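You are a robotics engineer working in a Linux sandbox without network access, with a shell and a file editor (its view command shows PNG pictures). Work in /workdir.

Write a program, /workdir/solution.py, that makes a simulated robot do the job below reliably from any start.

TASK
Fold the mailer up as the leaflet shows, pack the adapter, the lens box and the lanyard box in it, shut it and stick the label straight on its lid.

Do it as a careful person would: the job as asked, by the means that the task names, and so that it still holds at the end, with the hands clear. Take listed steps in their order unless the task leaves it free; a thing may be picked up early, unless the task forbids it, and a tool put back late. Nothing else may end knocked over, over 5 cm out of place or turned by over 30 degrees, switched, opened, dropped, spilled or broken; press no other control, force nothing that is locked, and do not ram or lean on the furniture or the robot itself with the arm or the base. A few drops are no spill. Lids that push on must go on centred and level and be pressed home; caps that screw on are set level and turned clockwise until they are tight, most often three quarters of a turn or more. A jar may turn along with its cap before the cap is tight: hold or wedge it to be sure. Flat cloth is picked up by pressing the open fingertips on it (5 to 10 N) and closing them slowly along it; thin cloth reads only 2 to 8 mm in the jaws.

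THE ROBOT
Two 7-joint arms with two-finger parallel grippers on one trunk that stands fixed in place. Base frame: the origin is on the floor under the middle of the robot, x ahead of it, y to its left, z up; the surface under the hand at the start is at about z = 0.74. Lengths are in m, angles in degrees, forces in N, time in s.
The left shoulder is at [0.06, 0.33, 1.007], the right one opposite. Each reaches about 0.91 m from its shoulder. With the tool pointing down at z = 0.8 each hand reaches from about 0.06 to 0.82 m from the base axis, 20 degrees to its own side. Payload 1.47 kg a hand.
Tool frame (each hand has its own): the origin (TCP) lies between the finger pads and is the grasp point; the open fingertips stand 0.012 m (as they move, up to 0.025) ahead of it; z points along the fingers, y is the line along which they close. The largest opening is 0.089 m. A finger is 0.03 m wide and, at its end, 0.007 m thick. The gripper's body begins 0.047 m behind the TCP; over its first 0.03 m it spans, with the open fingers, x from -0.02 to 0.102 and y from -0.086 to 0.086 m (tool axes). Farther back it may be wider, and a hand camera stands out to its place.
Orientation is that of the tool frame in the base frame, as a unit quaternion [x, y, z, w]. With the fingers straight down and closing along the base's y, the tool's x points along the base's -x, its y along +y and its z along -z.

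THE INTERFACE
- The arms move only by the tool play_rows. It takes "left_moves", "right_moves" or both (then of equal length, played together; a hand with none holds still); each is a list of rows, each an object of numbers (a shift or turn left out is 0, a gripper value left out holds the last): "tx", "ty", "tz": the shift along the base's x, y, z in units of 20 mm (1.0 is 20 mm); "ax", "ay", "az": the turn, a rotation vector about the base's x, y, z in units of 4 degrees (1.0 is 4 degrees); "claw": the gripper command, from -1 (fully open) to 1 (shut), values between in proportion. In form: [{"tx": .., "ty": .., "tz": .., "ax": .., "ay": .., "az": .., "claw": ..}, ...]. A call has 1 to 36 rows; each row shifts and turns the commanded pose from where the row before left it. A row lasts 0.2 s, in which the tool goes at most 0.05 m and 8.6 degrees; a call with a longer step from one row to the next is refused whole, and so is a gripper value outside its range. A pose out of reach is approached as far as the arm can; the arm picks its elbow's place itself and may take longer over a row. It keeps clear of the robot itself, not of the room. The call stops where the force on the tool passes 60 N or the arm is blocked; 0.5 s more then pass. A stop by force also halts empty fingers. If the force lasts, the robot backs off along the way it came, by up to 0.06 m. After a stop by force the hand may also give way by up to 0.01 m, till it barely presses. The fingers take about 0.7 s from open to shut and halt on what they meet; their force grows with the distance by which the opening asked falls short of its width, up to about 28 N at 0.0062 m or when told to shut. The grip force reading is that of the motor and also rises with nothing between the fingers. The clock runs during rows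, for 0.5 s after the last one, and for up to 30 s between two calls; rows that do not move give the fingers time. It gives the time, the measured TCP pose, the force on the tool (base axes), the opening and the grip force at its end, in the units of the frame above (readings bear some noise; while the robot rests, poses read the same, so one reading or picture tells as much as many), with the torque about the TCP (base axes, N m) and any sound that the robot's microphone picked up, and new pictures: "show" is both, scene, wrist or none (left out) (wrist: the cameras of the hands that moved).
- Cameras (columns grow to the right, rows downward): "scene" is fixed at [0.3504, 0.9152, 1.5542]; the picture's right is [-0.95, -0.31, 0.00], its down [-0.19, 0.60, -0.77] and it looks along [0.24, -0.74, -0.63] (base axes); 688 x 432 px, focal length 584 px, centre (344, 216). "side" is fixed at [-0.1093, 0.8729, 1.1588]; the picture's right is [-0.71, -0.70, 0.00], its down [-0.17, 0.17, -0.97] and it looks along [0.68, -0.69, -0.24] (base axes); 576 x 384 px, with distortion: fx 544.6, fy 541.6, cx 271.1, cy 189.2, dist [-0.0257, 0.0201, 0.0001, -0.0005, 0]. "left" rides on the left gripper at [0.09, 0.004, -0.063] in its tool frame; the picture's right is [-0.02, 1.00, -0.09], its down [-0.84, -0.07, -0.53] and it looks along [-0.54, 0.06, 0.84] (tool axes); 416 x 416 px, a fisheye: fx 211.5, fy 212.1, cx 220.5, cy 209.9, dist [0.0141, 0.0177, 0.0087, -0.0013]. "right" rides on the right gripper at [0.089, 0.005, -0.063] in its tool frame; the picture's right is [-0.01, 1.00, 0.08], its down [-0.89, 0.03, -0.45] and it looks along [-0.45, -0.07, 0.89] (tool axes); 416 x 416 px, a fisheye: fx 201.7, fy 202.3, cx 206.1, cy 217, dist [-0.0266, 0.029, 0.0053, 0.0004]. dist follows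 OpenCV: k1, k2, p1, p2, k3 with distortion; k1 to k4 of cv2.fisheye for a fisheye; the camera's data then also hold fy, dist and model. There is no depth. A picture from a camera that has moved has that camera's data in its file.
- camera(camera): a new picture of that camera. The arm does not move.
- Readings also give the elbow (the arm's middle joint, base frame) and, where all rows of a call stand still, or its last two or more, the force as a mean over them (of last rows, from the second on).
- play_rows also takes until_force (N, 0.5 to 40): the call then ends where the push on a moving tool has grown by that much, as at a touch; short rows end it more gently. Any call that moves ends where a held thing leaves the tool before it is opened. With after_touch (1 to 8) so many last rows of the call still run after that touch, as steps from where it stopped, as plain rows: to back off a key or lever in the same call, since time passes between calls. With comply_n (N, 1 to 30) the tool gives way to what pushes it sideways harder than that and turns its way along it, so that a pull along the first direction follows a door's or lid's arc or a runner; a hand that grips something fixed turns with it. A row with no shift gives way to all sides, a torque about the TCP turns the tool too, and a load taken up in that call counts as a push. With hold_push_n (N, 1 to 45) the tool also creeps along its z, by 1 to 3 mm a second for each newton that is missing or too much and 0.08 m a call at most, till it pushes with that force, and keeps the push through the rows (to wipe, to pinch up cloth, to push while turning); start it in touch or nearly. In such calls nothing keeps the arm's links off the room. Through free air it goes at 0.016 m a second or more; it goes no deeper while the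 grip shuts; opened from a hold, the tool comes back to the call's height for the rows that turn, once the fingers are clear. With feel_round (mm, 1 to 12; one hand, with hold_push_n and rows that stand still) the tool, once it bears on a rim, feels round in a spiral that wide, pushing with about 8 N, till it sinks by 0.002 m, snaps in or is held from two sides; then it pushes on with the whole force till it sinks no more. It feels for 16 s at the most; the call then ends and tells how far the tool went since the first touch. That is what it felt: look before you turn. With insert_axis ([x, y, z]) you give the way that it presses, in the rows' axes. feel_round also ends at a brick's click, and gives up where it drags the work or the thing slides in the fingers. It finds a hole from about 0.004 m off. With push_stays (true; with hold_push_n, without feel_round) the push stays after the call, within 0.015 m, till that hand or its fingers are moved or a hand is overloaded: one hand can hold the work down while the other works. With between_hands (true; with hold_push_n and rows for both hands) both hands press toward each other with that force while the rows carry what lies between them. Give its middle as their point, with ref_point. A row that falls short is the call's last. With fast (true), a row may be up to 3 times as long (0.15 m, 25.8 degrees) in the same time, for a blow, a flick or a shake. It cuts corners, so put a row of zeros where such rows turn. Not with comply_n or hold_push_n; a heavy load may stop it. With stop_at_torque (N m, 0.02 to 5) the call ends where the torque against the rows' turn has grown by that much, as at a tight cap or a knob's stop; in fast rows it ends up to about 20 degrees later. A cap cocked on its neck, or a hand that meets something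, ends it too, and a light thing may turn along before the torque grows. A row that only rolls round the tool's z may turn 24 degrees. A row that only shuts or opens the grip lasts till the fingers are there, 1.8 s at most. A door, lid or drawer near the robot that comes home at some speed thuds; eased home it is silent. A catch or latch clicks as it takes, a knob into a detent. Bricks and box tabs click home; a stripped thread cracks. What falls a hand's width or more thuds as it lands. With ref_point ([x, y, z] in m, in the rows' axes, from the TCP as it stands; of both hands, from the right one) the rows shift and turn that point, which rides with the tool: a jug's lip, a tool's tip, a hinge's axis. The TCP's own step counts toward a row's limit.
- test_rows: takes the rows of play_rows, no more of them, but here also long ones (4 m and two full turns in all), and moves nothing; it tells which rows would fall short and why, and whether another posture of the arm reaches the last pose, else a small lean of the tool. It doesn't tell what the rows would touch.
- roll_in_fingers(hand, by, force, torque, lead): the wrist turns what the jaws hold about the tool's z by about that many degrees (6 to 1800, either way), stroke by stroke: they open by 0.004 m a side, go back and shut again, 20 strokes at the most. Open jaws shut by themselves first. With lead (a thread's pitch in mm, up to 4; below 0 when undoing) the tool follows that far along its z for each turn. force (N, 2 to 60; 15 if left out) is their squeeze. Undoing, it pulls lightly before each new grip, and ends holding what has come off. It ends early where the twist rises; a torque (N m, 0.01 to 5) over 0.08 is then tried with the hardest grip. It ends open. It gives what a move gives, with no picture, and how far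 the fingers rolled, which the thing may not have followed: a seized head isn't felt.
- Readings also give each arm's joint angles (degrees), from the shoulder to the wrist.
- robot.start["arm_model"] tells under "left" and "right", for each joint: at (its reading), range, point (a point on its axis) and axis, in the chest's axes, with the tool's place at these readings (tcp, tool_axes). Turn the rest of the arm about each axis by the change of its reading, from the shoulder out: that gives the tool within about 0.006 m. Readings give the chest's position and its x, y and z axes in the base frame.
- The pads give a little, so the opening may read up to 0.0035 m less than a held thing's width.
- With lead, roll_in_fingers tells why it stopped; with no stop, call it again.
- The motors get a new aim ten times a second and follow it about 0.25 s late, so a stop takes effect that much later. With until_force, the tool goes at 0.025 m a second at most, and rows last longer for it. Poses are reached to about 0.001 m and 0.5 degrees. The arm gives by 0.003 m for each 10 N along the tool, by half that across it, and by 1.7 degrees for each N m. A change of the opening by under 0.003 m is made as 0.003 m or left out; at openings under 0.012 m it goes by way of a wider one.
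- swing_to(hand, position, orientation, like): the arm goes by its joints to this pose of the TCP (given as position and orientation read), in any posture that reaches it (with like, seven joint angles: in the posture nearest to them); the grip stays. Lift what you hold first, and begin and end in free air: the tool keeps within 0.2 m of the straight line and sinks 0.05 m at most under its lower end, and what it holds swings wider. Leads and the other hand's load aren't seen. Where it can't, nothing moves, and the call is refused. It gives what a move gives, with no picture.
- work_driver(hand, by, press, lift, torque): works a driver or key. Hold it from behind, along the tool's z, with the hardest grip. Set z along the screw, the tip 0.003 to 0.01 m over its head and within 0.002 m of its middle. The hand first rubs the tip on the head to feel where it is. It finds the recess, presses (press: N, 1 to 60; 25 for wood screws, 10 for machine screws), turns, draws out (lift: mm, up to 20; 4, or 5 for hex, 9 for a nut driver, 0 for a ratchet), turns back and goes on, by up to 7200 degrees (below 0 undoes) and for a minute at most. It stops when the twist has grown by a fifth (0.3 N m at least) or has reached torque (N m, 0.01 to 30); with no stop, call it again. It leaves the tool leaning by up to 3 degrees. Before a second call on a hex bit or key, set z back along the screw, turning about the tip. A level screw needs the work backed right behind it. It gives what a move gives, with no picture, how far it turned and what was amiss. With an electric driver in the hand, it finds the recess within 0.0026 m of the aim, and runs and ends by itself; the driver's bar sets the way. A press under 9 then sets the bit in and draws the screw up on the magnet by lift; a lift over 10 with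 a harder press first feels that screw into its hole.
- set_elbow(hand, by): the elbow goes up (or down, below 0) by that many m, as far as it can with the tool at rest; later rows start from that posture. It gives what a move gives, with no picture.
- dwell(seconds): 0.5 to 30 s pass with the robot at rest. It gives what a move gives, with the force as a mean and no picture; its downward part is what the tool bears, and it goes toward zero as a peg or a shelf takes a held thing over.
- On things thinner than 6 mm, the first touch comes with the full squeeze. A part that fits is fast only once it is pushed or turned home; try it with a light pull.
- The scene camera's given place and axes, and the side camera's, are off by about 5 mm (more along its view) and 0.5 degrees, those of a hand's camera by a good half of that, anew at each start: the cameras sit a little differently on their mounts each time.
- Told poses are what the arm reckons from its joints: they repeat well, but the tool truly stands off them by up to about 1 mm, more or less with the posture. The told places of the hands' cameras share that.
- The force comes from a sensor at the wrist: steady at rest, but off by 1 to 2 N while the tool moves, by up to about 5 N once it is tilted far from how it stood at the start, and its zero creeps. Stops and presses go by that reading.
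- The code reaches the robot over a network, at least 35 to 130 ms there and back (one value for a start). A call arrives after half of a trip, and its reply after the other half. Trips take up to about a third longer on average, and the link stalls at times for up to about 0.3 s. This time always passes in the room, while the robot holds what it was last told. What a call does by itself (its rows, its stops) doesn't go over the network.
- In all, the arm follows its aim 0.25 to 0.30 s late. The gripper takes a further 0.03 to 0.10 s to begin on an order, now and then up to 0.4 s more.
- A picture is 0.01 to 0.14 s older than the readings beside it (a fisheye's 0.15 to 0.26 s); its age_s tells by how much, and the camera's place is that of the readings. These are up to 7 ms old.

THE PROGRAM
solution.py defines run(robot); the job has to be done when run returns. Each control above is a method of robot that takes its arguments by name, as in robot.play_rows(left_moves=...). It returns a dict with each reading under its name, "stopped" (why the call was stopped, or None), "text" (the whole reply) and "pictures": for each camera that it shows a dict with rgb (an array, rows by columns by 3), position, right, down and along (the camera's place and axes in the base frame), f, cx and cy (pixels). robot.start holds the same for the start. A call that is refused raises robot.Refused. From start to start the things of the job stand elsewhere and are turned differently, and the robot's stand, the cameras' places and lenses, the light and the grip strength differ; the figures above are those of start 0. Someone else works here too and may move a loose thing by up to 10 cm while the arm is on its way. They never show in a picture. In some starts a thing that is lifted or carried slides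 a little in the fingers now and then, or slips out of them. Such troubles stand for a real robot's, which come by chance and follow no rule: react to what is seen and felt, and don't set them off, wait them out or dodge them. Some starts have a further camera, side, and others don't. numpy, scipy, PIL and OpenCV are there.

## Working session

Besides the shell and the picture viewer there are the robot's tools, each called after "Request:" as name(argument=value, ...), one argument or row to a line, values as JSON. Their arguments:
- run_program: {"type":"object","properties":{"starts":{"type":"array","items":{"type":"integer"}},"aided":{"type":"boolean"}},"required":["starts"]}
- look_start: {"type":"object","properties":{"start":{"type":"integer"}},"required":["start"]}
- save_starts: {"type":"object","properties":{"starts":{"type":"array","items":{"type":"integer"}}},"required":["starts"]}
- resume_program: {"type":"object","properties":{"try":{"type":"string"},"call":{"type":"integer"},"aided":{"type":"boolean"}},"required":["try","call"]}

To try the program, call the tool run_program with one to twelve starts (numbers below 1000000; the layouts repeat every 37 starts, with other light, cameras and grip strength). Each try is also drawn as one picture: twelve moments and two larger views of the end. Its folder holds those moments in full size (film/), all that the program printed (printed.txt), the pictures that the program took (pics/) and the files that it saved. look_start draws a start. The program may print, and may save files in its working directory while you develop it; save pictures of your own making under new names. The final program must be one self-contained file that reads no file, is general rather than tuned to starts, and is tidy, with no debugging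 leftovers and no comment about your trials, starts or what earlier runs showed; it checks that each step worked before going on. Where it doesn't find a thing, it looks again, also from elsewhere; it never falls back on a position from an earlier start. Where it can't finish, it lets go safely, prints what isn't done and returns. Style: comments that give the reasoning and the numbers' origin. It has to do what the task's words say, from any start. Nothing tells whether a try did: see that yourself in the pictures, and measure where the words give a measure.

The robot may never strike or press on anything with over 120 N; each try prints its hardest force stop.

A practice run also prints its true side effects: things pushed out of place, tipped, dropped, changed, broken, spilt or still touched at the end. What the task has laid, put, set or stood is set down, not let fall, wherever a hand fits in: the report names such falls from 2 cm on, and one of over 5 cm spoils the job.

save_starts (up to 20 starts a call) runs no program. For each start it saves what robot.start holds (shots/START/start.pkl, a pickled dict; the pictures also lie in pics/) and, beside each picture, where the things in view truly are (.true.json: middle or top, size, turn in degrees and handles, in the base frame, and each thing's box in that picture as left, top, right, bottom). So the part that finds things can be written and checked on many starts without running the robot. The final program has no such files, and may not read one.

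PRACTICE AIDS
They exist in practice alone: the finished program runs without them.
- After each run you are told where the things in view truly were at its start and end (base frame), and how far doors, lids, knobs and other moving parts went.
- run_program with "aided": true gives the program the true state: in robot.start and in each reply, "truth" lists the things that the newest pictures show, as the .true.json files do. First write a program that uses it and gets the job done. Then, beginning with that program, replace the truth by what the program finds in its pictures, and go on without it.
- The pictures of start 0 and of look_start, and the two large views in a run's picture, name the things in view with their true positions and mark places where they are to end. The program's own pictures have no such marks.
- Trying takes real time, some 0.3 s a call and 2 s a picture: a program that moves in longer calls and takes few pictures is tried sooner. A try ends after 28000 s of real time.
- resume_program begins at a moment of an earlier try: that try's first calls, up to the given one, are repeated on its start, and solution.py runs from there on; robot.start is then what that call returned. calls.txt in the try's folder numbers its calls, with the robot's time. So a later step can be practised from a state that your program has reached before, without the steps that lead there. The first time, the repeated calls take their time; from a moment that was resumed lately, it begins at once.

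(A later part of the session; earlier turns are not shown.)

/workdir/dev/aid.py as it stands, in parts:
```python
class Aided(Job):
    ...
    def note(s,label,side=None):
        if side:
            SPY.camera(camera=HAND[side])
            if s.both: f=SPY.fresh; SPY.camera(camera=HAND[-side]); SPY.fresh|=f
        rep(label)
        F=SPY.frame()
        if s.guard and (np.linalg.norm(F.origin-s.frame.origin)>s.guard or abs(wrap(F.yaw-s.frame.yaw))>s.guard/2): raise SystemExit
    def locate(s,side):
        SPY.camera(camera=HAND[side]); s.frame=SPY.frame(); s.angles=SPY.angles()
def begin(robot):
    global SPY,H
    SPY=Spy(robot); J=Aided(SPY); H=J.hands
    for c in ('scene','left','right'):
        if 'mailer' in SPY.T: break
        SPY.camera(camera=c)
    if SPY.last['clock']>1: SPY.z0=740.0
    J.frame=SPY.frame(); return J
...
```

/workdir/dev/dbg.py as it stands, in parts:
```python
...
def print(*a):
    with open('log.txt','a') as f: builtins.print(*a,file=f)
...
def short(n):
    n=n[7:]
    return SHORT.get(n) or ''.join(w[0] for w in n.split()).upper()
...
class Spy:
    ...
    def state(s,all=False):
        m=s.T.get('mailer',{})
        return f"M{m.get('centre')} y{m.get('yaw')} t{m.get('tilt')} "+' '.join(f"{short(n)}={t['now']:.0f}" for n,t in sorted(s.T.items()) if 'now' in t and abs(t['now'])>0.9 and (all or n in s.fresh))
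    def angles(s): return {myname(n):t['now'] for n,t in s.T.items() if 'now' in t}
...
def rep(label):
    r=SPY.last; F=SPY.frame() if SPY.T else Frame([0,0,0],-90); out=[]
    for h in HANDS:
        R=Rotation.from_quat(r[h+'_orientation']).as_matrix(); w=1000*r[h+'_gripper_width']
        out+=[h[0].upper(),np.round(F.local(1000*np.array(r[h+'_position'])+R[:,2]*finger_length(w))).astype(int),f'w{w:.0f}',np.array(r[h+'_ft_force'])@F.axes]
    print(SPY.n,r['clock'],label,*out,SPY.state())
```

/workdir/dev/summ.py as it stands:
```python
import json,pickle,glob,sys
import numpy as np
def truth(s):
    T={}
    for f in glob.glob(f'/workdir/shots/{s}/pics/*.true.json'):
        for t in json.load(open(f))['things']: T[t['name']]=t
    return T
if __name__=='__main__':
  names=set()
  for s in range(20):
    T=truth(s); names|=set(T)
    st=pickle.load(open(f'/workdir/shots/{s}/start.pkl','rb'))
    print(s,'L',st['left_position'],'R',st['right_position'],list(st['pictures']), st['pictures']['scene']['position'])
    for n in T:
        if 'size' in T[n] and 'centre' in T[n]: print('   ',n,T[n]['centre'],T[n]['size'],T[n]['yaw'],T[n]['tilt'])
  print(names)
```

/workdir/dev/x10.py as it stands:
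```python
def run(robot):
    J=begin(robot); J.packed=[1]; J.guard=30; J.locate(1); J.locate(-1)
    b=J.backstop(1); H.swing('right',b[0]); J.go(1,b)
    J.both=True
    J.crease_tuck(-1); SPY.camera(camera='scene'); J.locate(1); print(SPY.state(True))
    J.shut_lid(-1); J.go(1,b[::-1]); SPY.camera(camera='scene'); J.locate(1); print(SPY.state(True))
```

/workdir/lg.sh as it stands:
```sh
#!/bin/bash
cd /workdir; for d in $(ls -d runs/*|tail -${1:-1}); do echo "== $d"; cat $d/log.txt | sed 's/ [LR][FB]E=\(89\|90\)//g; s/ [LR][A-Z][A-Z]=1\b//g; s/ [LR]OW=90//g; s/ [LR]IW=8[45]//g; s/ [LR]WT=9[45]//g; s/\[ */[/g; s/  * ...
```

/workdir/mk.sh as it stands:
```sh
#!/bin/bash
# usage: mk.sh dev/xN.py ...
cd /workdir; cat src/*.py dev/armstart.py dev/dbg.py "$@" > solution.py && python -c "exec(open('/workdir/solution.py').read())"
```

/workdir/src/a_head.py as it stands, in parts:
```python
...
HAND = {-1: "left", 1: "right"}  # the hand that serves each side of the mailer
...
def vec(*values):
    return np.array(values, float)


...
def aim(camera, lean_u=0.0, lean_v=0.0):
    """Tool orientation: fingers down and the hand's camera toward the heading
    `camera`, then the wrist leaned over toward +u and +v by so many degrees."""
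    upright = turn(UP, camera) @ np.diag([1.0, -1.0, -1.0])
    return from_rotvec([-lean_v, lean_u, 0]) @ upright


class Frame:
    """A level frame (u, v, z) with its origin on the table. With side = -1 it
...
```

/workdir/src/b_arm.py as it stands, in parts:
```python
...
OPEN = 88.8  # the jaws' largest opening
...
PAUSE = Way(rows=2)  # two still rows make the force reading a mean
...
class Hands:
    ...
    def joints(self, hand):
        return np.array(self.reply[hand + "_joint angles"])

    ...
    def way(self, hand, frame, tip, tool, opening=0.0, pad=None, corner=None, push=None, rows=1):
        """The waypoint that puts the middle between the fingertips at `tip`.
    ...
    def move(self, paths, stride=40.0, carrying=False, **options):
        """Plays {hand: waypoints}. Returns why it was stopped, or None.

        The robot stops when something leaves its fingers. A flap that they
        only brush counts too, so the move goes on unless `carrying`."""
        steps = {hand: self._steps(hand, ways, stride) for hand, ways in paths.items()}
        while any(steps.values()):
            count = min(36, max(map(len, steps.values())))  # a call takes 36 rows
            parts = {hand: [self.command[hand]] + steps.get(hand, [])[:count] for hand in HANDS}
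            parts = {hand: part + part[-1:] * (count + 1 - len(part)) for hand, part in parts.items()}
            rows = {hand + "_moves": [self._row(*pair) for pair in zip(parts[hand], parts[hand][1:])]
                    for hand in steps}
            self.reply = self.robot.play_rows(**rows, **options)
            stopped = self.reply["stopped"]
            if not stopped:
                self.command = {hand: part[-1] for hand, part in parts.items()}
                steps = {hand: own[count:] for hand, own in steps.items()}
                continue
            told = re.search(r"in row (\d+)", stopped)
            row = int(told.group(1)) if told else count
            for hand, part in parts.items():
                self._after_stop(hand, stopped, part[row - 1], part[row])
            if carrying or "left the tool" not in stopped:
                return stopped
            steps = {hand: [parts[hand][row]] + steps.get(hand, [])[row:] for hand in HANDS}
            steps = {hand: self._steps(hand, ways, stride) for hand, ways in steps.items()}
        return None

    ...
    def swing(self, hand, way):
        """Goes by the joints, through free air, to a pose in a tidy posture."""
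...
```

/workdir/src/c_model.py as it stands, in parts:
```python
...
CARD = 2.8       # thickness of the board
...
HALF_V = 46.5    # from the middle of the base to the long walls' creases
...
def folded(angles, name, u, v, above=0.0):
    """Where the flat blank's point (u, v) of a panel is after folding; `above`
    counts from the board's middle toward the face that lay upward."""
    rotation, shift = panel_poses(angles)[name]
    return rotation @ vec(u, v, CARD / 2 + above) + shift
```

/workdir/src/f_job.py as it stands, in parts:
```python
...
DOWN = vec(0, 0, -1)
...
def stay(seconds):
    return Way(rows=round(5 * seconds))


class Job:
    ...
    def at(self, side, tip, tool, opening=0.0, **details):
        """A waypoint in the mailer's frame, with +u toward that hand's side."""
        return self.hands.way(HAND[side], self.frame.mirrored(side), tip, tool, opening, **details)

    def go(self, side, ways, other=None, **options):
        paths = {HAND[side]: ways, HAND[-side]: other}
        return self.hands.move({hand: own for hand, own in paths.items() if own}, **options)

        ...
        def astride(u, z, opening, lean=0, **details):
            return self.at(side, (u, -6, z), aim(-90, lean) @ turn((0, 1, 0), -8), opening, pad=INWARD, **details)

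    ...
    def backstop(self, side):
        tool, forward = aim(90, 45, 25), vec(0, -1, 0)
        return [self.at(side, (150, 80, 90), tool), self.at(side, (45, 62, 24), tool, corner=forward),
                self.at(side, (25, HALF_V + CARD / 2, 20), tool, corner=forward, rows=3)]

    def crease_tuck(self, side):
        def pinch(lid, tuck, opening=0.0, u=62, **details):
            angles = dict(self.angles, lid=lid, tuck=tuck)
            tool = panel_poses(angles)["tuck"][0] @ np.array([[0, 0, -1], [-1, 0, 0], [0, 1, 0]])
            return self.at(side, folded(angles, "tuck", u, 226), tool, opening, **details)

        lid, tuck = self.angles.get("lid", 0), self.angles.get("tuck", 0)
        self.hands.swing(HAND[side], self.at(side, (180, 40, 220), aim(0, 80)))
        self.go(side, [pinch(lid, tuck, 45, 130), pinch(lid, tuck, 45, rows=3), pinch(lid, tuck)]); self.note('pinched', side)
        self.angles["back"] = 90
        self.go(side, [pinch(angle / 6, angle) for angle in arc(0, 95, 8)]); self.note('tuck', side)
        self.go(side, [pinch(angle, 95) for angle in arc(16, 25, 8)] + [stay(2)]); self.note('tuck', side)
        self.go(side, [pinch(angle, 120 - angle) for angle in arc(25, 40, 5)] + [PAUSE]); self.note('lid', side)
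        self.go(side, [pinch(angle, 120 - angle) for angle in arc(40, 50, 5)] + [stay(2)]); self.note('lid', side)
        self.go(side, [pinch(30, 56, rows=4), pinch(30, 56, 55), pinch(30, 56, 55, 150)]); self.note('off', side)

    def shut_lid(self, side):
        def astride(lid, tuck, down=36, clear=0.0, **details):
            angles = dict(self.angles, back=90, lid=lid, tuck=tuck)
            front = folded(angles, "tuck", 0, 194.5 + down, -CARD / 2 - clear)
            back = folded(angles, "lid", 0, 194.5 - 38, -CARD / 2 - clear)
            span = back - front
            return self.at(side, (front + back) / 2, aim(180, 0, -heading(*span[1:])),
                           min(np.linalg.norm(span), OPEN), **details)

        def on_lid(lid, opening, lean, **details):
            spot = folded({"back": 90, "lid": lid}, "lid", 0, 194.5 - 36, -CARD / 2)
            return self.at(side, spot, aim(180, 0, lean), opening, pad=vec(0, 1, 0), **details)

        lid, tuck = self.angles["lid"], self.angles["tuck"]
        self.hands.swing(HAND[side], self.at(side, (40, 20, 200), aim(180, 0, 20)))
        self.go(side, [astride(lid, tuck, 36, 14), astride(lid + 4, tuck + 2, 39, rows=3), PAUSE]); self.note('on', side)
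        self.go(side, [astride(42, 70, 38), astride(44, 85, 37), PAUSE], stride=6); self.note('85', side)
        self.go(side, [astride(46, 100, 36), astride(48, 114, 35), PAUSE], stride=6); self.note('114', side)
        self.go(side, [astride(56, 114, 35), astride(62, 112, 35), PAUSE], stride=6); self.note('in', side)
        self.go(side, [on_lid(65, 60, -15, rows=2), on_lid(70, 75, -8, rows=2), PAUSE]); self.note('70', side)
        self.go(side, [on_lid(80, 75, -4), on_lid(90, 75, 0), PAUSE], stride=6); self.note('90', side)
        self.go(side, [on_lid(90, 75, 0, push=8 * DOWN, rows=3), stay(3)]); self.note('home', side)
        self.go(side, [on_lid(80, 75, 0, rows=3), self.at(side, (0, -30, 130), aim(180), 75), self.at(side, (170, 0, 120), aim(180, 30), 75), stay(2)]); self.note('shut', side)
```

```bash
cd /workdir && ./lg.sh
```

```text
== runs/029_start0
 [6] STOP stopped in row 11 (left hand): the force on the tool passed its limit at 76 N (the readings are from after the stop)
 [6] play_rows: ['left hand out of reach, approached as far as the arm can: row 11 (row 11: the arm is stretched; short by 0.009 m and 2.0 degrees)']
8 270.0 pinched L [-144 219 61] w44 [0.9 -4.5 -0.5] R [17 65 18] w0 [-1.1 1.3 -0.6] M[0.499, -0.033, 0.741] y-93.0 t0 B=90 F=90 LLW=100 lid=-1 RLW=91
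11 277.4 tuck L [-48 61 133] w0 [-0.8 -0.6 0. ] R [61 90 19] w0 [0.2 -0.5 0. ] M[0.454, -0.04, 0.741] y-63.0 t0 B=90 LLW=100 lid=1 RLW=91
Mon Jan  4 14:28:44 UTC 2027
```

```bash
cd /workdir && python - <<'E'
s=open('src/f_job.py').read()
s=s.replace("angles = dict(self.angles, lid=lid, tuck=tuck)","angles = dict(back=90, lid=lid, tuck=tuck)").replace("angles = dict(self.angles, back=90, lid=lid, tuck=tuck)","angles = dict(back=90, lid=lid, tuck=tuck)").replace("""        self.angles["back"] = 90\n""","")
s=s.replace("""lid, tuck = self.angles["lid"], self.angles["tuck"]""","""lid, tuck = self.angles.get("lid", 30), self.angles.get("tuck", 55)""")
open('src/f_job.py','w').write(s)
E
./mk.sh dev/aid.py dev/x10.py
```

```text
(no output)
```

Request:
resume_program(
  try="028_start0",
  call=156,
  aided=true,
)

```text
start 0: the program ran to its end; ended at 315 s after 54 calls; force stops 0; side effects: none; picture: runs/030_start0/film.png
truly, at the start (base frame, m): mailer middle [0.585, -0.047, 0.741], turned -89.0 degrees; adapter middle [0.747, 0.438, 0.756], turned 23.0 degrees; mailer inside top [0.589, -0.047, 0.743], turned -89.0 degrees; lens box middle [0.664, 0.383, 0.754], turned 123.0 degrees; lanyard box middle [0.58, 0.317, 0.752], turned 15.0 degrees; label middle [0.601, -0.356, 0.815], turned -122.0 degrees; mailer front wall middle [0.509, -0.048, 0.741], turned to 0.0 degrees (shut 90.0, open 0.0); mailer right outer wall middle [0.586, -0.169, 0.741], turned to -0.0 degrees (shut 90.0, open 0.0); mailer right front ear middle [0.512, -0.158, 0.741], turned to -0.0 degrees (shut 90.0, open 0.0); mailer back wall middle [0.66, -0.045, 0.741], turned to -0.0 degrees (shut 90.0, open 0.0); mailer right wall top middle [0.587, -0.201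, 0.741], turned to -0.0 degrees (shut 90.0, open 0.0); mailer right back ear middle [0.66, -0.155, 0.741], turned to 0.0 degrees (shut 90.0, open 0.0); mailer right inner wall middle [0.587, -0.233, 0.741], turned to -0.0 degrees (shut 90.0, open 0.0); mailer left front ear middle [0.509, 0.062, 0.741], turned to -0.0 degrees (shut 90.0, open 0.0); mailer left outer wall middle [0.583, 0.076, 0.741], turned to -0.0 degrees (shut 90.0, open 0.0); mailer lid middle [0.734, -0.044, 0.741], turned to -0.0 degrees (shut 90.0, open 0.0)
truly, at the end (base frame, m): mailer middle [0.503, -0.038, 0.741], turned -109.0 degrees; adapter middle [0.747, 0.438, 0.756], turned 23.0 degrees; lens box middle [0.664, 0.383, 0.754], turned 123.0 degrees; lanyard box middle [0.58, 0.317, 0.752], turned 15.0 degrees; label middle [0.602, -0.355, 0.815], turned -123.0 degrees; mailer left lid wing middle [0.53, 0.04, 0.812], turned to 88.8 degrees (shut 90.0, open 0.0); mailer left wall top middle [0.533, 0.047, 0.799], turned to 94.3 degrees (shut 90.0, open 0.0); mailer right back ear middle [0.499, -0.132, 0.769], turned to 89.4 degrees (shut 90.0, open 0.0); mailer right lid wing middle [0.476, -0.115, 0.812], turned to 90.5 degrees (shut 90.0, open 0.0); mailer right wall top middle [0.473, -0.123, 0.799], turned to 94.7 degrees (shut 90.0, open 0.0); mailer left outer wall middle [0.534, 0.05, 0.77], turned to 89.5 degrees (shut 90.0, open 0.0); mailer right outer wall middle [0.472, -0.126, 0.77], turned to 89.5 degrees (shut 90.0, open 0.0); mailer right inner wall middle [0.475, -0.12, 0.77], turned to 84.5 degrees (shut 90.0, open 0.0); mailer back wall middle [0.547, -0.054, 0.77], turned to 89.4 degrees (shut 90.0, open 0.0); mailer lid middle [0.515, -0.042, 0.828], turned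 to 50.6 degrees (shut 90.0, open 0.0); mailer tuck flap middle [0.459, -0.023, 0.863], turned to 26.0 degrees (shut 90.0, open 0.0)
truly, parts that move: mailer front wall turns from 90 (shut) to 0 (open) degrees: 0 at the start, 0 to 91.1 on the way, 90.7 at the end; mailer right outer wall turns from 90 (shut) to 0 (open) degrees: -0 at the start, -0 to 89.6 on the way, 89.5 at the end; mailer right front ear turns from 90 (shut) to 0 (open) degrees: -0 at the start, -0 to 89.4 on the way, 89.4 at the end; mailer back wall turns from 90 (shut) to 0 (open) degrees: -0 at the start, -0 to 91.3 on the way, 89.4 at the end; mailer right wall top turns from 90 (shut) to 0 (open) degrees: -0 at the start, -0 to 94.9 on the way, 94.7 at the end; mailer right back ear turns from 90 (shut) to 0 (open) degrees: 0 at the start, 0 to 89.4 on the way, 89.4 at the end; mailer right inner wall turns from 90 (shut) to 0 (open) degrees: -0 at the start, -0 to 84.5 on the way, 84.5 at the end; mailer left front ear turns from 90 (shut) to 0 (open) degrees: -0 at the start, -0 to 89.4 on the way, 89.4 at the end
```

```bash
cd /workdir && ./lg.sh
```

```text
== runs/030_start0
8 269.8 pinched L [-61 47 181] w3 [-0.3 -0.5 1.3] R [18 64 19] w0 [0.1 -0.5 0. ] M[0.499, -0.033, 0.741] y-92.0 t0 B=90 F=90 LLW=100 RLW=91
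11 275.3 tuck L [-61 -15 133] w3 [-1.4 -3.8 1.4] R [18 61 19] w0 [0.6 2.6 -0.4] M[0.504, -0.034, 0.742] y-93.0 t0 B=91 LLW=100 lid=17 RLW=91 tuck=91
14 278.4 tuck L [-61 -25 124] w3 [-1.2 -3.4 0.3] R [18 61 20] w0 [1.1 2.4 0.6] M[0.504, -0.034, 0.742] y-93.0 t1 B=91 LLW=100 lid=26 tuck=91
17 280.3 lid L [-61 -39 113] w3 [-0.5 -0.6 2.4] R [19 62 18] w0 [0.3 -0.3 -0.3] M[0.501, -0.033, 0.741] y-92.0 t0 B=91 LLW=100 lid=38 RLW=91 tuck=81
20 283.6 lid L [-61 -51 101] w3 [-0.5 -1.2 1.6] R [19 62 19] w0 [0.1 -0.4 -0.2] M[0.501, -0.033, 0.741] y-92.0 t0 B=91 LLW=100 lid=48 RLW=91 tuck=70
23 286.1 off L [-137 -39 139] w55 [-0.1 -0.9 0.2] R [24 65 19] w0 [0.4 -0.4 0.1] M[0.5, -0.023, 0.741] y-96.0 t0 B=91 F=90 LLW=87 lid=25 RLW=91
M[0.5, -0.023, 0.741] y-96.0 t0 B=91 F=90 LLW=87 lid=25 RLW=91 tuck=70
29 291.5 on L [-22 -10 119] w64 [0. -0.3 0.4] R [0 63 19] w0 [0.3 -0.5 -0.2] M[0.5, -0.045, 0.741] y-98.0 t0 B=91 F=90 LLW=87 lid=34 RLW=90 tuck=57
32 294.0 85 L [-22 -23 100] w58 [0.9 -1.3 2.4] R [-2 61 19] w0 [0.1 0.1 -0.3] M[0.502, -0.047, 0.741] y-98.0 t0 B=91 F=90 LLW=88 lid=47 RLW=90 tuck=72
35 295.7 114 L [-23 -19 91] w42 [-0.8 -3.5 3.5] R [-1 61 19] w0 [0.7 2.1 0.3] M[0.503, -0.047, 0.741] y-98.0 t0 B=91 F=90 LLW=88 lid=51 RLW=90 tuck=101
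38 297.6 in L [-22 -24 83] w45 [-3.1 -3.1 12.8] R [-1 61 19] w0 [0.8 2.1 0. ] M[0.503, -0.047, 0.741] y-98.0 t0 B=91 F=91 LLW=88 lid=56 RLW=90 tuck=104
41 300.0 70 L [-23 -41 79] w78 [-0.2 0.9 6.4] R [-3 63 19] w0 [0.5 -0.4 0.2] M[0.499, -0.048, 0.741] y-98.0 t0 B=91 F=91 LLW=88 lid=60 RLW=90 tuck=58
44 302.4 90 L [-23 -55 63] w77 [0.6 -5.9 4.6] R [-2 61 20] w0 [0.1 3.5 0.1] M[0.504, -0.05, 0.742] y-97.0 t1 B=90 F=91 LLW=89 lid=90 RLW=90 tuck=-2
47 306.8 home L [-22 -56 60] w77 [1.7 -5.3 9. ] R [-2 61 20] w0 [-0. 3.6 -0.1] M[0.504, -0.049, 0.741] y-97.0 t0 B=89 F=91 LLW=89 lid=90 RLW=90 tuck=-3
 [48] STOP stopped in row 6 (left hand): the held thing left the tool
51 312.4 shut L [-179 -46 120] w75 [0. -0.4 -0.1] R [-4 61 19] w0 [0.3 -0.2 -0.1] M[0.503, -0.038, 0.741] y-109.0 t0 B=89 F=91 LLW=89 lid=51 RLW=90
M[0.503, -0.038, 0.741] y-109.0 t0 B=89 F=91 LLW=89 lid=51 RLW=90 tuck=26
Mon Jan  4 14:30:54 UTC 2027
```

```bash
cd /workdir && python - <<'E'
s=open('src/f_job.py').read()
s=s.replace("def pinch(lid, tuck, opening=0.0, u=62, **details):","def pinch(lid, tuck, opening=0.0, u=62, v=226, **details):").replace('folded(angles, "tuck", u, 226)','folded(angles, "tuck", u, v)')
s=s.replace("""        self.go(side, [pinch(30, 56, rows=4), pinch(30, 56, 55), pinch(30, 56, 55, 150)]); self.note('off', side)
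""","""        self.off_tuck(side, pinch)

    def off_tuck(self, side, pinch):
        self.go(side, [pinch(30, 56, rows=4), pinch(30, 56, 36), pinch(30, 56, 36, 62, 272, rows=2), pinch(30, 56, 36, 130, 280)]); self.note('off', side)
""")
s=s.replace("""        self.hands.swing(HAND[side], self.at(side, (40, 20, 200), aim(180, 0, 20)))
        self.go(side, [astride""","""        self.go(side, [self.at(side, (100, 0, 190), aim(180, 15, 10), OPEN), self.at(side, (0, 10, 175), aim(180, 0, 25), OPEN), astride""")
s=s.replace("(25, HALF_V + CARD / 2, 20)","(25, HALF_V - 1, 20)")
open('src/f_job.py','w').write(s)
E
cat > dev/x10.py <<'E'
def run(robot):
    J=begin(robot); J.packed=[1]; J.guard=30; J.locate(1); J.locate(-1)
    b=J.backstop(1); H.swing('right',b[0]); J.go(1,b)
    J.both=True
    J.crease_tuck(-1); H.swing('left',J.at(-1,(190,-10,140),aim(180,35))); J.locate(-1); print(SPY.state(True))
    J.shut_lid(-1); J.go(1,b[::-1]); SPY.camera(camera='scene'); J.locate(1); print(SPY.state(True))
E
./mk.sh dev/aid.py dev/x10.py
```

```text
(no output)
```

Request:
resume_program(
  try="028_start0",
  call=156,
  aided=true,
)

```text
start 0: the program ran to its end; ended at 314 s after 53 calls; force stops 0; side effects: none; picture: runs/031_start0/film.png
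truly, at the start (base frame, m): mailer middle [0.585, -0.047, 0.741], turned -89.0 degrees; adapter middle [0.747, 0.438, 0.756], turned 23.0 degrees; mailer inside top [0.589, -0.047, 0.743], turned -89.0 degrees; lens box middle [0.664, 0.383, 0.754], turned 123.0 degrees; lanyard box middle [0.58, 0.317, 0.752], turned 15.0 degrees; label middle [0.601, -0.356, 0.815], turned -122.0 degrees; mailer front wall middle [0.509, -0.048, 0.741], turned to 0.0 degrees (shut 90.0, open 0.0); mailer right outer wall middle [0.586, -0.169, 0.741], turned to -0.0 degrees (shut 90.0, open 0.0); mailer right front ear middle [0.512, -0.158, 0.741], turned to -0.0 degrees (shut 90.0, open 0.0); mailer back wall middle [0.66, -0.045, 0.741], turned to -0.0 degrees (shut 90.0, open 0.0); mailer right wall top middle [0.587, -0.201, 0.741], turned to -0.0 degrees (shut 90.0, open 0.0); mailer right back ear middle [0.66, -0.155, 0.741], turned to 0.0 degrees (shut 90.0, open 0.0); mailer right inner wall middle [0.587, -0.233, 0.741], turned to -0.0 degrees (shut 90.0, open 0.0); mailer left front ear middle [0.509, 0.062, 0.741], turned to -0.0 degrees (shut 90.0, open 0.0); mailer left outer wall middle [0.583, 0.076, 0.741], turned to -0.0 degrees (shut 90.0, open 0.0); mailer lid middle [0.734, -0.044, 0.741], turned to -0.0 degrees (shut 90.0, open 0.0)
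truly, at the end (base frame, m): mailer middle [0.506, -0.023, 0.741], turned -108.0 degrees; adapter middle [0.747, 0.438, 0.756], turned 23.0 degrees; lens box middle [0.664, 0.383, 0.754], turned 123.0 degrees; lanyard box middle [0.58, 0.317, 0.752], turned 15.0 degrees; label middle [0.602, -0.355, 0.815], turned -123.0 degrees; mailer left lid wing middle [0.532, 0.051, 0.814], turned to 99.3 degrees (shut 90.0, open 0.0); mailer left wall top middle [0.535, 0.062, 0.799], turned to 94.3 degrees (shut 90.0, open 0.0); mailer left outer wall middle [0.536, 0.066, 0.77], turned to 89.5 degrees (shut 90.0, open 0.0); mailer left inner wall middle [0.534, 0.059, 0.771], turned to 85.0 degrees (shut 90.0, open 0.0); mailer right back ear middle [0.503, -0.117, 0.769], turned to 89.4 degrees (shut 90.0, open 0.0); mailer right lid wing middle [0.481, -0.101, 0.814], turned to 90.6 degrees (shut 90.0, open 0.0); mailer right wall top middle [0.478, -0.109, 0.799], turned to 94.8 degrees (shut 90.0, open 0.0); mailer right outer wall middle [0.477, -0.112, 0.77], turned to 89.5 degrees (shut 90.0, open 0.0); mailer tuck flap middle [0.465, -0.01, 0.867], turned to 27.4 degrees (shut 90.0, open 0.0); mailer right inner wall middle [0.479, -0.105, 0.77], turned to 84.5 degrees (shut 90.0, open 0.0); mailer lid middle [0.52, -0.028, 0.83], turned to 47.9 degrees (shut 90.0, open 0.0)
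truly, parts that move: mailer front wall turns from 90 (shut) to 0 (open) degrees: 0 at the start, 0 to 90.5 on the way, 90.5 at the end; mailer right outer wall turns from 90 (shut) to 0 (open) degrees: -0 at the start, -0 to 89.5 on the way, 89.5 at the end; mailer right front ear turns from 90 (shut) to 0 (open) degrees: -0 at the start, -0 to 89.4 on the way, 89.4 at the end; mailer back wall turns from 90 (shut) to 0 (open) degrees: -0 at the start, -0 to 91.3 on the way, 89.3 at the end; mailer right wall top turns from 90 (shut) to 0 (open) degrees: -0 at the start, -0 to 94.9 on the way, 94.8 at the end; mailer right back ear turns from 90 (shut) to 0 (open) degrees: 0 at the start, 0 to 89.4 on the way, 89.4 at the end; mailer right inner wall turns from 90 (shut) to 0 (open) degrees: -0 at the start, -0 to 84.5 on the way, 84.5 at the end; mailer left front ear turns from 90 (shut) to 0 (open) degrees: -0 at the start, -0 to 89.4 on the way, 89.4 at the end
```

```bash
cd /workdir && ./lg.sh
```

```text
== runs/031_start0
8 269.8 pinched L [-60 49 181] w3 [-0.3 -1.1 0.4] R [19 63 19] w0 [-0.1 -0.2 0. ] M[0.498, -0.032, 0.741] y-92.0 t0 B=90 F=90 LLW=100 RLW=91
11 275.3 tuck L [-62 -13 133] w3 [-1.6 -4.7 1. ] R [18 61 20] w0 [1. 3.1 -0.2] M[0.502, -0.034, 0.742] y-93.0 t0 B=91 LLW=99 lid=18 RLW=91 tuck=91
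14 278.4 tuck L [-62 -24 123] w3 [-1.4 -4.1 0.3] R [18 61 20] w0 [1.3 3. 0.4] M[0.502, -0.034, 0.742] y-93.0 t0 B=91 LLW=99 lid=26 tuck=91
17 280.3 lid L [-61 -38 114] w3 [-0.8 -1. 3. ] R [18 61 19] w0 [0.3 -0.3 0. ] M[0.499, -0.033, 0.741] y-92.0 t0 B=91 LLW=99 lid=36 tuck=82
20 283.6 lid L [-61 -50 102] w3 [-1.4 -2.9 4. ] R [18 62 19] w0 [0.7 0.3 -0.4] M[0.499, -0.033, 0.741] y-92.0 t0 B=91 LLW=99 lid=47 tuck=72
23 286.5 off L [-128 -84 144] w36 [-0.3 -1. 0.4] R [17 63 19] w0 [0.1 -0.5 -0.1] M[0.498, -0.033, 0.741] y-93.0 t0 B=91 F=90 LLW=99 lid=24 RLW=91
M[0.498, -0.033, 0.741] y-93.0 t0 B=91 F=90 LLW=99 lid=24 RLW=91 tuck=72
28 292.4 on L [-1 -7 119] w64 [-0.9 -0.5 1. ] R [16 62 19] w0 [0.1 -0.5 -0.2] M[0.499, -0.034, 0.741] y-93.0 t0 B=91 F=90 LLW=99 lid=31 RLW=91 tuck=63
31 294.7 85 L [-1 -20 100] w58 [0.6 -1.5 2.4] R [15 61 19] w0 [0.2 0.5 -0.1] M[0.5, -0.035, 0.741] y-93.0 t0 B=91 F=90 LLW=99 lid=45 RLW=91 tuck=78
34 296.4 114 L [-1 -15 92] w43 [-1.4 -3.7 3.4] R [16 61 19] w0 [0.8 1.4 0.1] M[0.5, -0.035, 0.741] y-93.0 t0 B=91 F=90 LLW=99 lid=48 RLW=91 tuck=108
37 298.3 in L [-1 -22 76] w42 [-0.5 -2.5 2.2] R [16 61 19] w0 [0.4 1.9 0.1] M[0.5, -0.035, 0.741] y-93.0 t0 B=91 F=90 LLW=99 lid=61 RLW=91 tuck=107
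40 300.2 70 L [-1 -37 80] w78 [-0.8 1.1 6.9] R [14 65 19] w0 [0. -0.5 -0.1] M[0.496, -0.036, 0.741] y-93.0 t0 B=91 F=89 LLW=99 lid=58 RLW=91 tuck=63
43 302.1 90 L [-1 -40 75] w85 [-3.2 -2.4 16.4] R [13 64 19] w0 [0. -0.2 -0.2] M[0.497, -0.037, 0.746] y-93.0 t6 B=91 F=89 LLW=99 lid=74 RLW=91 tuck=35
46 306.4 home L [-1 -55 61] w78 [-0.4 -8.1 10.5] R [13 61 20] w0 [-0.4 5.2 -0.3] M[0.503, -0.038, 0.741] y-94.0 t0 B=89 F=90 LLW=99 lid=90 RLW=91 tuck=-4
 [47] STOP stopped in row 5 (left hand): the held thing left the tool
50 311.9 shut L [-152 -48 121] w75 [0.2 -0.4 0.3] R [13 61 19] w0 [0.3 -0.1 -0.2] M[0.506, -0.023, 0.741] y-108.0 t0 B=89 F=90 LLW=99 lid=48 RLW=91
M[0.506, -0.023, 0.741] y-108.0 t0 B=89 F=90 LLW=99 lid=48 RLW=91 tuck=27
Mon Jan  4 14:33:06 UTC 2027
```

```bash
cd /workdir && python - <<'E'
s=open('src/f_job.py').read()
a=s.index("        lid, tuck = self.angles.get(\"lid\", 30)")
s=s[:a]+'''        self.go(side, [self.at(side, (100, 0, 190), aim(180, 15, 10), OPEN), self.at(side, (0, 10, 180), aim(180, 0, 25), OPEN),
                       astride(26, 54, 36, 14), astride(31, 58, 39, rows=3), PAUSE]); self.note('on', side)
        self.go(side, [astride(39, 72, 39), astride(42, 87, 38), PAUSE], stride=6); self.note('85', side)
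        self.go(side, [astride(44, 103, 37), astride(46, 120, 36), PAUSE], stride=6); self.note('114', side)
        self.go(side, [astride(54, 120, 36), astride(62, 118, 35), PAUSE], stride=6); self.note('in', side)
        self.go(side, [on_lid(68, 41, -17), on_lid(74, 42, -10), on_lid(80, 45, -4), PAUSE], stride=4); self.note('80', side)
        self.go(side, [on_lid(84, 45, 0, 22), on_lid(90, 45, 0, 14), PAUSE], stride=5); self.note('90', side)
        self.go(side, [on_lid(90, 45, 0, 14, push=8 * DOWN, rows=3), stay(3)]); self.note('home', side)
        self.go(side, [on_lid(80, 45, 0, 14, rows=3), self.at(side, (0, -50, 120), aim(180), 45), self.at(side, (170, 0, 120), aim(180, 30), 45), stay(2)]); self.note('shut', side)
'''
s=s.replace("def on_lid(lid, opening, lean, **details):","def on_lid(lid, opening, lean, back=38, **details):").replace('"lid", 0, 194.5 - 36,','"lid", 0, 194.5 - back,')
open('src/f_job.py','w').write(s)
E
cat > dev/x10.py <<'E'
def run(robot):
    J=begin(robot); J.packed=[1]; J.guard=30; J.locate(1); J.locate(-1)
    b=J.backstop(1)
    J.both=True
    J.shut_lid(-1); J.go(1,b[::-1]); SPY.camera(camera='scene'); J.locate(1); print(SPY.state(True))
E
./mk.sh dev/aid.py dev/x10.py; sed -n 178,182p runs/031_start0/calls.txt
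```

```text
178 286.6 s camera
179 286.6 s camera
180 288.5 s swing_to
181 288.6 s camera
182 292.4 s play_rows
```

Request:
resume_program(
  try="031_start0",
  call=180,
  aided=true,
)

```text
start 0: the program ran to its end; ended at 313 s after 29 calls; force stops 0; side effects: none; picture: runs/032_start0/film.png
truly, at the start (base frame, m): mailer middle [0.585, -0.047, 0.741], turned -89.0 degrees; adapter middle [0.747, 0.438, 0.756], turned 23.0 degrees; mailer inside top [0.589, -0.047, 0.743], turned -89.0 degrees; lens box middle [0.664, 0.383, 0.754], turned 123.0 degrees; lanyard box middle [0.58, 0.317, 0.752], turned 15.0 degrees; label middle [0.601, -0.356, 0.815], turned -122.0 degrees; mailer front wall middle [0.509, -0.048, 0.741], turned to 0.0 degrees (shut 90.0, open 0.0); mailer right outer wall middle [0.586, -0.169, 0.741], turned to -0.0 degrees (shut 90.0, open 0.0); mailer right front ear middle [0.512, -0.158, 0.741], turned to -0.0 degrees (shut 90.0, open 0.0); mailer back wall middle [0.66, -0.045, 0.741], turned to -0.0 degrees (shut 90.0, open 0.0); mailer right wall top middle [0.587, -0.201, 0.741], turned to -0.0 degrees (shut 90.0, open 0.0); mailer right back ear middle [0.66, -0.155, 0.741], turned to 0.0 degrees (shut 90.0, open 0.0); mailer right inner wall middle [0.587, -0.233, 0.741], turned to -0.0 degrees (shut 90.0, open 0.0); mailer left front ear middle [0.509, 0.062, 0.741], turned to -0.0 degrees (shut 90.0, open 0.0); mailer left outer wall middle [0.583, 0.076, 0.741], turned to -0.0 degrees (shut 90.0, open 0.0); mailer lid middle [0.734, -0.044, 0.741], turned to -0.0 degrees (shut 90.0, open 0.0)
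truly, at the end (base frame, m): mailer middle [0.483, -0.03, 0.741], turned -93.0 degrees; adapter middle [0.747, 0.438, 0.756], turned 23.0 degrees; lens box middle [0.664, 0.383, 0.754], turned 123.0 degrees; lanyard box middle [0.58, 0.317, 0.752], turned 15.0 degrees; label middle [0.602, -0.355, 0.815], turned -123.0 degrees; mailer left lid wing middle [0.486, 0.049, 0.817], turned to 99.3 degrees (shut 90.0, open 0.0); mailer left wall top middle [0.488, 0.06, 0.799], turned to 94.3 degrees (shut 90.0, open 0.0); mailer right wall top middle [0.479, -0.12, 0.799], turned to 94.8 degrees (shut 90.0, open 0.0); mailer right lid wing middle [0.478, -0.111, 0.817], turned to 90.6 degrees (shut 90.0, open 0.0); mailer right outer wall middle [0.478, -0.123, 0.77], turned to 89.5 degrees (shut 90.0, open 0.0); mailer right inner wall middle [0.479, -0.116, 0.77], turned to 84.4 degrees (shut 90.0, open 0.0); mailer left outer wall middle [0.488, 0.064, 0.77], turned to 89.5 degrees (shut 90.0, open 0.0); mailer lid middle [0.497, -0.03, 0.831], turned to 43.0 degrees (shut 90.0, open 0.0); mailer back wall middle [0.529, -0.032, 0.77], turned to 91.3 degrees (shut 90.0, open 0.0); mailer tuck flap middle [0.442, -0.028, 0.855], turned to 63.7 degrees (shut 90.0, open 0.0); label feeder middle [0.647, -0.384, 0.777], turned -123.0 degrees
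truly, parts that move: mailer front wall turns from 90 (shut) to 0 (open) degrees: 0 at the start, 0 to 89.5 on the way, 89.5 at the end; mailer right outer wall turns from 90 (shut) to 0 (open) degrees: -0 at the start, -0 to 89.5 on the way, 89.5 at the end; mailer right front ear turns from 90 (shut) to 0 (open) degrees: -0 at the start, -0 to 89.4 on the way, 89.4 at the end; mailer back wall turns from 90 (shut) to 0 (open) degrees: -0 at the start, -0 to 91.3 on the way, 91.3 at the end; mailer right wall top turns from 90 (shut) to 0 (open) degrees: -0 at the start, -0 to 94.9 on the way, 94.8 at the end; mailer right back ear turns from 90 (shut) to 0 (open) degrees: 0 at the start, 0 to 89.4 on the way, 89.4 at the end; mailer right inner wall turns from 90 (shut) to 0 (open) degrees: -0 at the start, -0 to 84.4 on the way, 84.4 at the end; mailer left front ear turns from 90 (shut) to 0 (open) degrees: -0 at the start, -0 to -0 on the way, -0 at the end
```

```bash
cd /workdir && ./lg.sh
```

```text
== runs/032_start0
 [3] play_rows: ['left hand out of reach, approached as far as the arm can: row 8 (row 8: the arm is stretched; short by 0.005 m and 2.0 degrees)']
5 290.9 on L [0 5 142] w80 [-0.7 -0.9 0.3] R [17 63 19] w0 [0.2 -0.8 -0.1] M[0.498, -0.033, 0.741] y-93.0 t0 B=91 F=90 LLW=99 lid=24 RLW=91 tuck=51
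8 293.1 85 L [-1 -7 119] w57 [0.3 -2. 1.8] R [17 61 19] w0 [0.2 0.5 -0.2] M[0.5, -0.033, 0.741] y-93.0 t0 B=91 F=90 LLW=99 lid=31 RLW=91 tuck=78
11 295.0 114 L [0 1 109] w40 [-0.3 -3. 3.1] R [16 63 19] w0 [0.7 1.5 0.2] M[0.499, -0.033, 0.744] y-94.0 t4 B=91 F=90 LLW=99 lid=35 RLW=91 tuck=112
14 296.9 in L [0 -9 93] w40 [-0.8 -4.4 4. ] R [17 62 20] w0 [0.8 2.5 0.6] M[0.5, -0.033, 0.744] y-94.0 t3 B=91 F=90 LLW=99 lid=50 RLW=91 tuck=116
17 298.8 80 L [1 -16 89] w46 [-0.7 -1.2 6.4] R [17 61 19] w0 [0.5 0.3 -0.8] M[0.5, -0.032, 0.741] y-94.0 t0 B=91 F=90 LLW=99 lid=52 RLW=91 tuck=102
20 301.1 90 L [1 -25 80] w44 [-0.4 1. 3.5] R [20 76 19] w0 [0.3 -0.6 -0.1] M[0.485, -0.03, 0.741] y-93.0 t0 B=91 F=90 LLW=99 lid=68 RLW=91 tuck=71
23 305.4 home L [1 -27 73] w44 [0.4 0.6 3.2] R [20 77 19] w0 [0.2 -0.6 -0.3] M[0.484, -0.03, 0.741] y-93.0 t0 B=91 F=90 LLW=99 lid=76 RLW=91 tuck=64
26 310.1 shut L [-168 26 137] w43 [-0.1 -0.6 0.2] R [20 78 19] w0 [0.1 -0.4 0.1] M[0.483, -0.03, 0.741] y-93.0 t0 B=91 F=90 LLW=99 lid=43 RLW=91
M[0.483, -0.03, 0.741] y-93.0 t0 B=91 F=90 LLW=99 lid=43 RLW=91 tuck=64
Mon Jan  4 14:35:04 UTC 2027
```

```bash
cd /workdir && python - <<'E'
s=open('src/f_job.py').read()
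a=s.index("        def astride(lid, tuck, down=36"); b=s.index("        def on_lid(")
s=s[:a]+'''        def astride(lid, tuck, down, lean, opening, clear=0.0, **details):
            spot = folded(dict(back=90, lid=lid, tuck=tuck), "tuck", 0, 194.5 + down, -CARD / 2 - clear)
            return self.at(side, spot, aim(180, 0, lean), opening, pad=vec(0, -1, 0), **details)

'''+s[b:]
a=s.index("        self.go(side, [self.at(side, (100, 0, 190)"); b=s.index("        self.go(side, [on_lid(68")
s=s[:a]+'''        self.go(side, [self.at(side, (110, -20, 175), aim(180, 15), 60), astride(26, 52, 39, 0, 60, 18),
                       astride(33, 58, 40, 0, 56, rows=3), PAUSE]); self.note('on', side)
        self.go(side, [astride(39, 72, 39, 0, 54), astride(42, 87, 38, 0, 54), PAUSE], stride=6); self.note('85', side)
        self.go(side, [astride(44, 103, 37, -2, 50), astride(46, 120, 36, -11, 41), PAUSE], stride=6); self.note('114', side)
        self.go(side, [astride(54, 120, 36, -19, 41), astride(62, 118, 35, -24, 41), PAUSE], stride=6); self.note('in', side)
'''+s[b:]
open('src/f_job.py','w').write(s)
s=open('src/b_arm.py').read()
s=s.replace("""            stopped = self.reply["stopped"]
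            if not stopped:""","""            short = re.search(r"out of reach\\D*(\\d+)", self.reply["text"])
            stopped = self.reply["stopped"] or (short and f"out of reach in row {short.group(1)}")
            if not stopped:""")
open('src/b_arm.py','w').write(s)
E
./mk.sh dev/aid.py dev/x10.py
```

```text
(no output)
```

Request:
resume_program(
  try="031_start0",
  call=180,
  aided=true,
)

```text
start 0: the program ran to its end; ended at 314 s after 29 calls; force stops 0; side effects: none; picture: runs/033_start0/film.png
truly, at the start (base frame, m): mailer middle [0.585, -0.047, 0.741], turned -89.0 degrees; adapter middle [0.747, 0.438, 0.756], turned 23.0 degrees; mailer inside top [0.589, -0.047, 0.743], turned -89.0 degrees; lens box middle [0.664, 0.383, 0.754], turned 123.0 degrees; lanyard box middle [0.58, 0.317, 0.752], turned 15.0 degrees; label middle [0.601, -0.356, 0.815], turned -122.0 degrees; mailer front wall middle [0.509, -0.048, 0.741], turned to 0.0 degrees (shut 90.0, open 0.0); mailer right outer wall middle [0.586, -0.169, 0.741], turned to -0.0 degrees (shut 90.0, open 0.0); mailer right front ear middle [0.512, -0.158, 0.741], turned to -0.0 degrees (shut 90.0, open 0.0); mailer back wall middle [0.66, -0.045, 0.741], turned to -0.0 degrees (shut 90.0, open 0.0); mailer right wall top middle [0.587, -0.201, 0.741], turned to -0.0 degrees (shut 90.0, open 0.0); mailer right back ear middle [0.66, -0.155, 0.741], turned to 0.0 degrees (shut 90.0, open 0.0); mailer right inner wall middle [0.587, -0.233, 0.741], turned to -0.0 degrees (shut 90.0, open 0.0); mailer left front ear middle [0.509, 0.062, 0.741], turned to -0.0 degrees (shut 90.0, open 0.0); mailer left outer wall middle [0.583, 0.076, 0.741], turned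 to -0.0 degrees (shut 90.0, open 0.0); mailer lid middle [0.734, -0.044, 0.741], turned to -0.0 degrees (shut 90.0, open 0.0)
truly, at the end (base frame, m): adapter middle [0.747, 0.438, 0.756], turned 23.0 degrees; mailer inside top [0.477, -0.03, 0.743], turned -94.0 degrees; lens box middle [0.664, 0.383, 0.754], turned 123.0 degrees; lanyard box middle [0.58, 0.317, 0.752], turned 15.0 degrees; label middle [0.602, -0.355, 0.815], turned -123.0 degrees; mailer left wall top middle [0.479, 0.06, 0.799], turned to 94.3 degrees (shut 90.0, open 0.0); mailer left outer wall middle [0.48, 0.063, 0.77], turned to 89.5 degrees (shut 90.0, open 0.0); mailer right wall top middle [0.467, -0.12, 0.799], turned to 94.8 degrees (shut 90.0, open 0.0); mailer left lid wing middle [0.48, 0.048, 0.776], turned to 99.3 degrees (shut 90.0, open 0.0); mailer right outer wall middle [0.467, -0.123, 0.77], turned to 89.5 degrees (shut 90.0, open 0.0); mailer right lid wing middle [0.47, -0.112, 0.776], turned to 90.7 degrees (shut 90.0, open 0.0); mailer right inner wall middle [0.468, -0.116, 0.77], turned to 84.5 degrees (shut 90.0, open 0.0); mailer back wall middle [0.519, -0.033, 0.77], turned to 91.3 degrees (shut 90.0, open 0.0); mailer lid middle [0.474, -0.03, 0.797], turned to 91.5 degrees (shut 90.0, open 0.0); label feeder middle [0.647, -0.384, 0.777], turned -123.0 degrees; mailer tuck flap middle [0.43, -0.027, 0.769], turned to 88.0 degrees (shut 90.0, open 0.0)
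truly, parts that move: mailer front wall turns from 90 (shut) to 0 (open) degrees: 0 at the start, 0 to 89.5 on the way, 89.1 at the end; mailer right outer wall turns from 90 (shut) to 0 (open) degrees: -0 at the start, -0 to 89.5 on the way, 89.5 at the end; mailer right front ear turns from 90 (shut) to 0 (open) degrees: -0 at the start, -0 to 89.4 on the way, 89.4 at the end; mailer back wall turns from 90 (shut) to 0 (open) degrees: -0 at the start, -0 to 91.3 on the way, 91.3 at the end; mailer right wall top turns from 90 (shut) to 0 (open) degrees: -0 at the start, -0 to 94.9 on the way, 94.8 at the end; mailer right back ear turns from 90 (shut) to 0 (open) degrees: 0 at the start, 0 to 89.4 on the way, 89.4 at the end; mailer right inner wall turns from 90 (shut) to 0 (open) degrees: -0 at the start, -0 to 84.5 on the way, 84.5 at the end; mailer left front ear turns from 90 (shut) to 0 (open) degrees: -0 at the start, -0 to -0 on the way, -0 at the end
```

```bash
cd /workdir && ./lg.sh
```

```text
== runs/033_start0
5 291.4 on L [0 -15 136] w56 [-0.2 -0. 0.9] R [17 63 19] w0 [0.1 -0.5 -0.2] M[0.498, -0.033, 0.741] y-93.0 t0 B=91 F=90 LLW=99 lid=32 RLW=91 tuck=58
8 294.2 85 L [0 -19 105] w54 [0. -2.3 2.7] R [17 62 19] w0 [0.7 0.5 -0.2] M[0.499, -0.033, 0.741] y-93.0 t0 B=91 F=90 LLW=99 lid=39 RLW=91 tuck=84
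11 296.1 114 L [1 -11 93] w41 [-0.4 -3.2 2.8] R [16 62 19] w0 [0.6 1.9 0.1] M[0.5, -0.033, 0.741] y-94.0 t0 B=91 F=90 LLW=99 lid=46 RLW=91 tuck=113
14 298.0 in L [1 -18 77] w42 [-0.6 -2. 4. ] R [16 62 19] w0 [0.7 1.4 0.2] M[0.5, -0.033, 0.741] y-94.0 t0 B=91 F=90 LLW=99 lid=58 RLW=91 tuck=114
17 299.7 80 L [1 -27 71] w46 [0.1 -0.3 3.5] R [16 62 19] w0 [0.3 -0.4 -0.1] M[0.499, -0.033, 0.741] y-94.0 t0 B=91 F=89 LLW=99 lid=74 RLW=91 tuck=102
20 302.1 90 L [1 -28 63] w46 [-0.1 1. 3.3] R [15 85 19] w0 [0.3 -0.3 -0.3] M[0.476, -0.032, 0.741] y-94.0 t0 B=91 F=89 LLW=99 lid=86 RLW=91 tuck=94
23 306.4 home L [1 -29 58] w46 [0.2 0.2 4. ] R [16 87 19] w0 [0.1 -0.4 -0.3] M[0.474, -0.031, 0.741] y-94.0 t0 B=91 F=89 LLW=99 lid=92 RLW=91 tuck=88
26 311.1 shut L [-169 22 121] w45 [0.2 -0.5 0. ] R [17 88 19] w0 [0.2 -0.6 -0.1] M[0.473, -0.03, 0.741] y-94.0 t0 B=91 LLW=99 lid=92 RLW=91 tuck=88
M[0.473, -0.03, 0.741] y-94.0 t0 B=91 F=89 LLW=99 lid=92 RLW=91 tuck=88
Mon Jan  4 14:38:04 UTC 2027
```

```bash
cd /workdir; python - <<'E'
import sys; sys.path.insert(0,'dev')
from summ import truth
for s in (0,1,2,3):
    T=truth(s)
    for n in T:
        if 'label' in n or (s==0 and not n.startswith('mailer ')): print(s,T[n])
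E
python - <<'E'
s=open('/workdir/src/f_job.py').read()
a=s.index("        self.go(side, [on_lid(84")
s=s[:a]+'''        self.go(side, [on_lid(84, 64, 0, rows=4), on_lid(93, 64, 0), PAUSE], stride=4); self.note('home', side)
        self.go(side, [on_lid(85, 64, 0, rows=2), self.at(side, (0, -38, 110), aim(180), 64), self.at(side, (170, 0, 120), aim(180, 30), 64)]); self.note('shut', side)
'''
s=s.replace("def on_lid(lid, opening, lean, back=38, **details):","def on_lid(lid, opening, lean, **details):").replace('194.5 - back,','194.5 - 38,')
open('/workdir/src/f_job.py','w').write(s)
E
cat > dev/x11.py <<'E'
def run(robot):
    J=begin(robot); J.guard=0; SPY.camera(camera='scene'); SPY.camera(camera='right')
    l=SPY.T['label']; print(l, SPY.T.get('label feeder'))
    G=Frame(np.r_[1000*np.array(l['centre'][:2]),740],l['yaw'])
    H.swing('left',J.at(-1,(300,0,200),aim(180,20)))
    J.go(1,[J.at(1,(150,40,200),aim(90,20,0),OPEN)])
    for tip,tool in (((0,-70,130),aim(90)),((0,-70,90),aim(90,0,-45)),((0,-60,75),aim(90,0,-85)),((0,-65,75),aim(180,0,-85)),((0,-65,60),aim(180,0,-85))):
        H.move({'right':[H.way('right',G,tip,tool,40)]}); SPY.camera(camera='right'); rep('x'); print(H.joints('right'))
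    SPY.camera(camera='scene');SPY.camera(camera='side')
E
./mk.sh dev/aid.py dev/x11.py
```

```text
0 {'name': 'mailer', 'centre': [0.585, -0.047, 0.741], 'size': [0.186, 0.093, 0.003], 'yaw': -89.0, 'tilt': 0, 'foot_top_z': [0.74, 0.743], 'box': [-21, 245, 27, 278]}
0 {'name': 'adapter', 'centre': [0.747, 0.438, 0.756], 'size': [0.041, 0.054, 0.025], 'yaw': 23.0, 'tilt': 0, 'foot_top_z': [0.744, 0.769], 'box': [133, 296, 157, 315]}
0 {'name': 'lens box', 'centre': [0.664, 0.383, 0.754], 'size': [0.038, 0.055, 0.021], 'yaw': 123.0, 'tilt': 0, 'foot_top_z': [0.744, 0.764]}
0 {'name': 'lanyard box', 'centre': [0.58, 0.317, 0.752], 'size': [0.038, 0.066, 0.018], 'yaw': 15.0, 'tilt': 0, 'foot_top_z': [0.744, 0.761], 'box': [70, 255, 100, 278]}
0 {'name': 'label', 'centre': [0.601, -0.356, 0.815], 'size': [0.08, 0.06, 0.0], 'yaw': -122.0, 'tilt': 0, 'foot_top_z': [0.815, 0.816]}
1 {'name': 'label', 'centre': [0.653, -0.31, 0.813], 'size': [0.08, 0.06, 0.0], 'yaw': -67.0, 'tilt': 0, 'foot_top_z': [0.812, 0.813], 'box': [17, 246, 34, 265]}
2 {'name': 'label', 'centre': [0.542, -0.425, 0.822], 'size': [0.08, 0.06, 0.0], 'yaw': -84.0, 'tilt': 0, 'foot_top_z': [0.821, 0.822], 'box': [-57, 222, -37, 245]}
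3 {'name': 'label', 'centre': [0.628, -0.334, 0.815], 'size': [0.08, 0.06, 0.0], 'yaw': -52.0, 'tilt': 0, 'foot_top_z': [0.815, 0.816], 'box': [-35, 206, -20, 233]}
```

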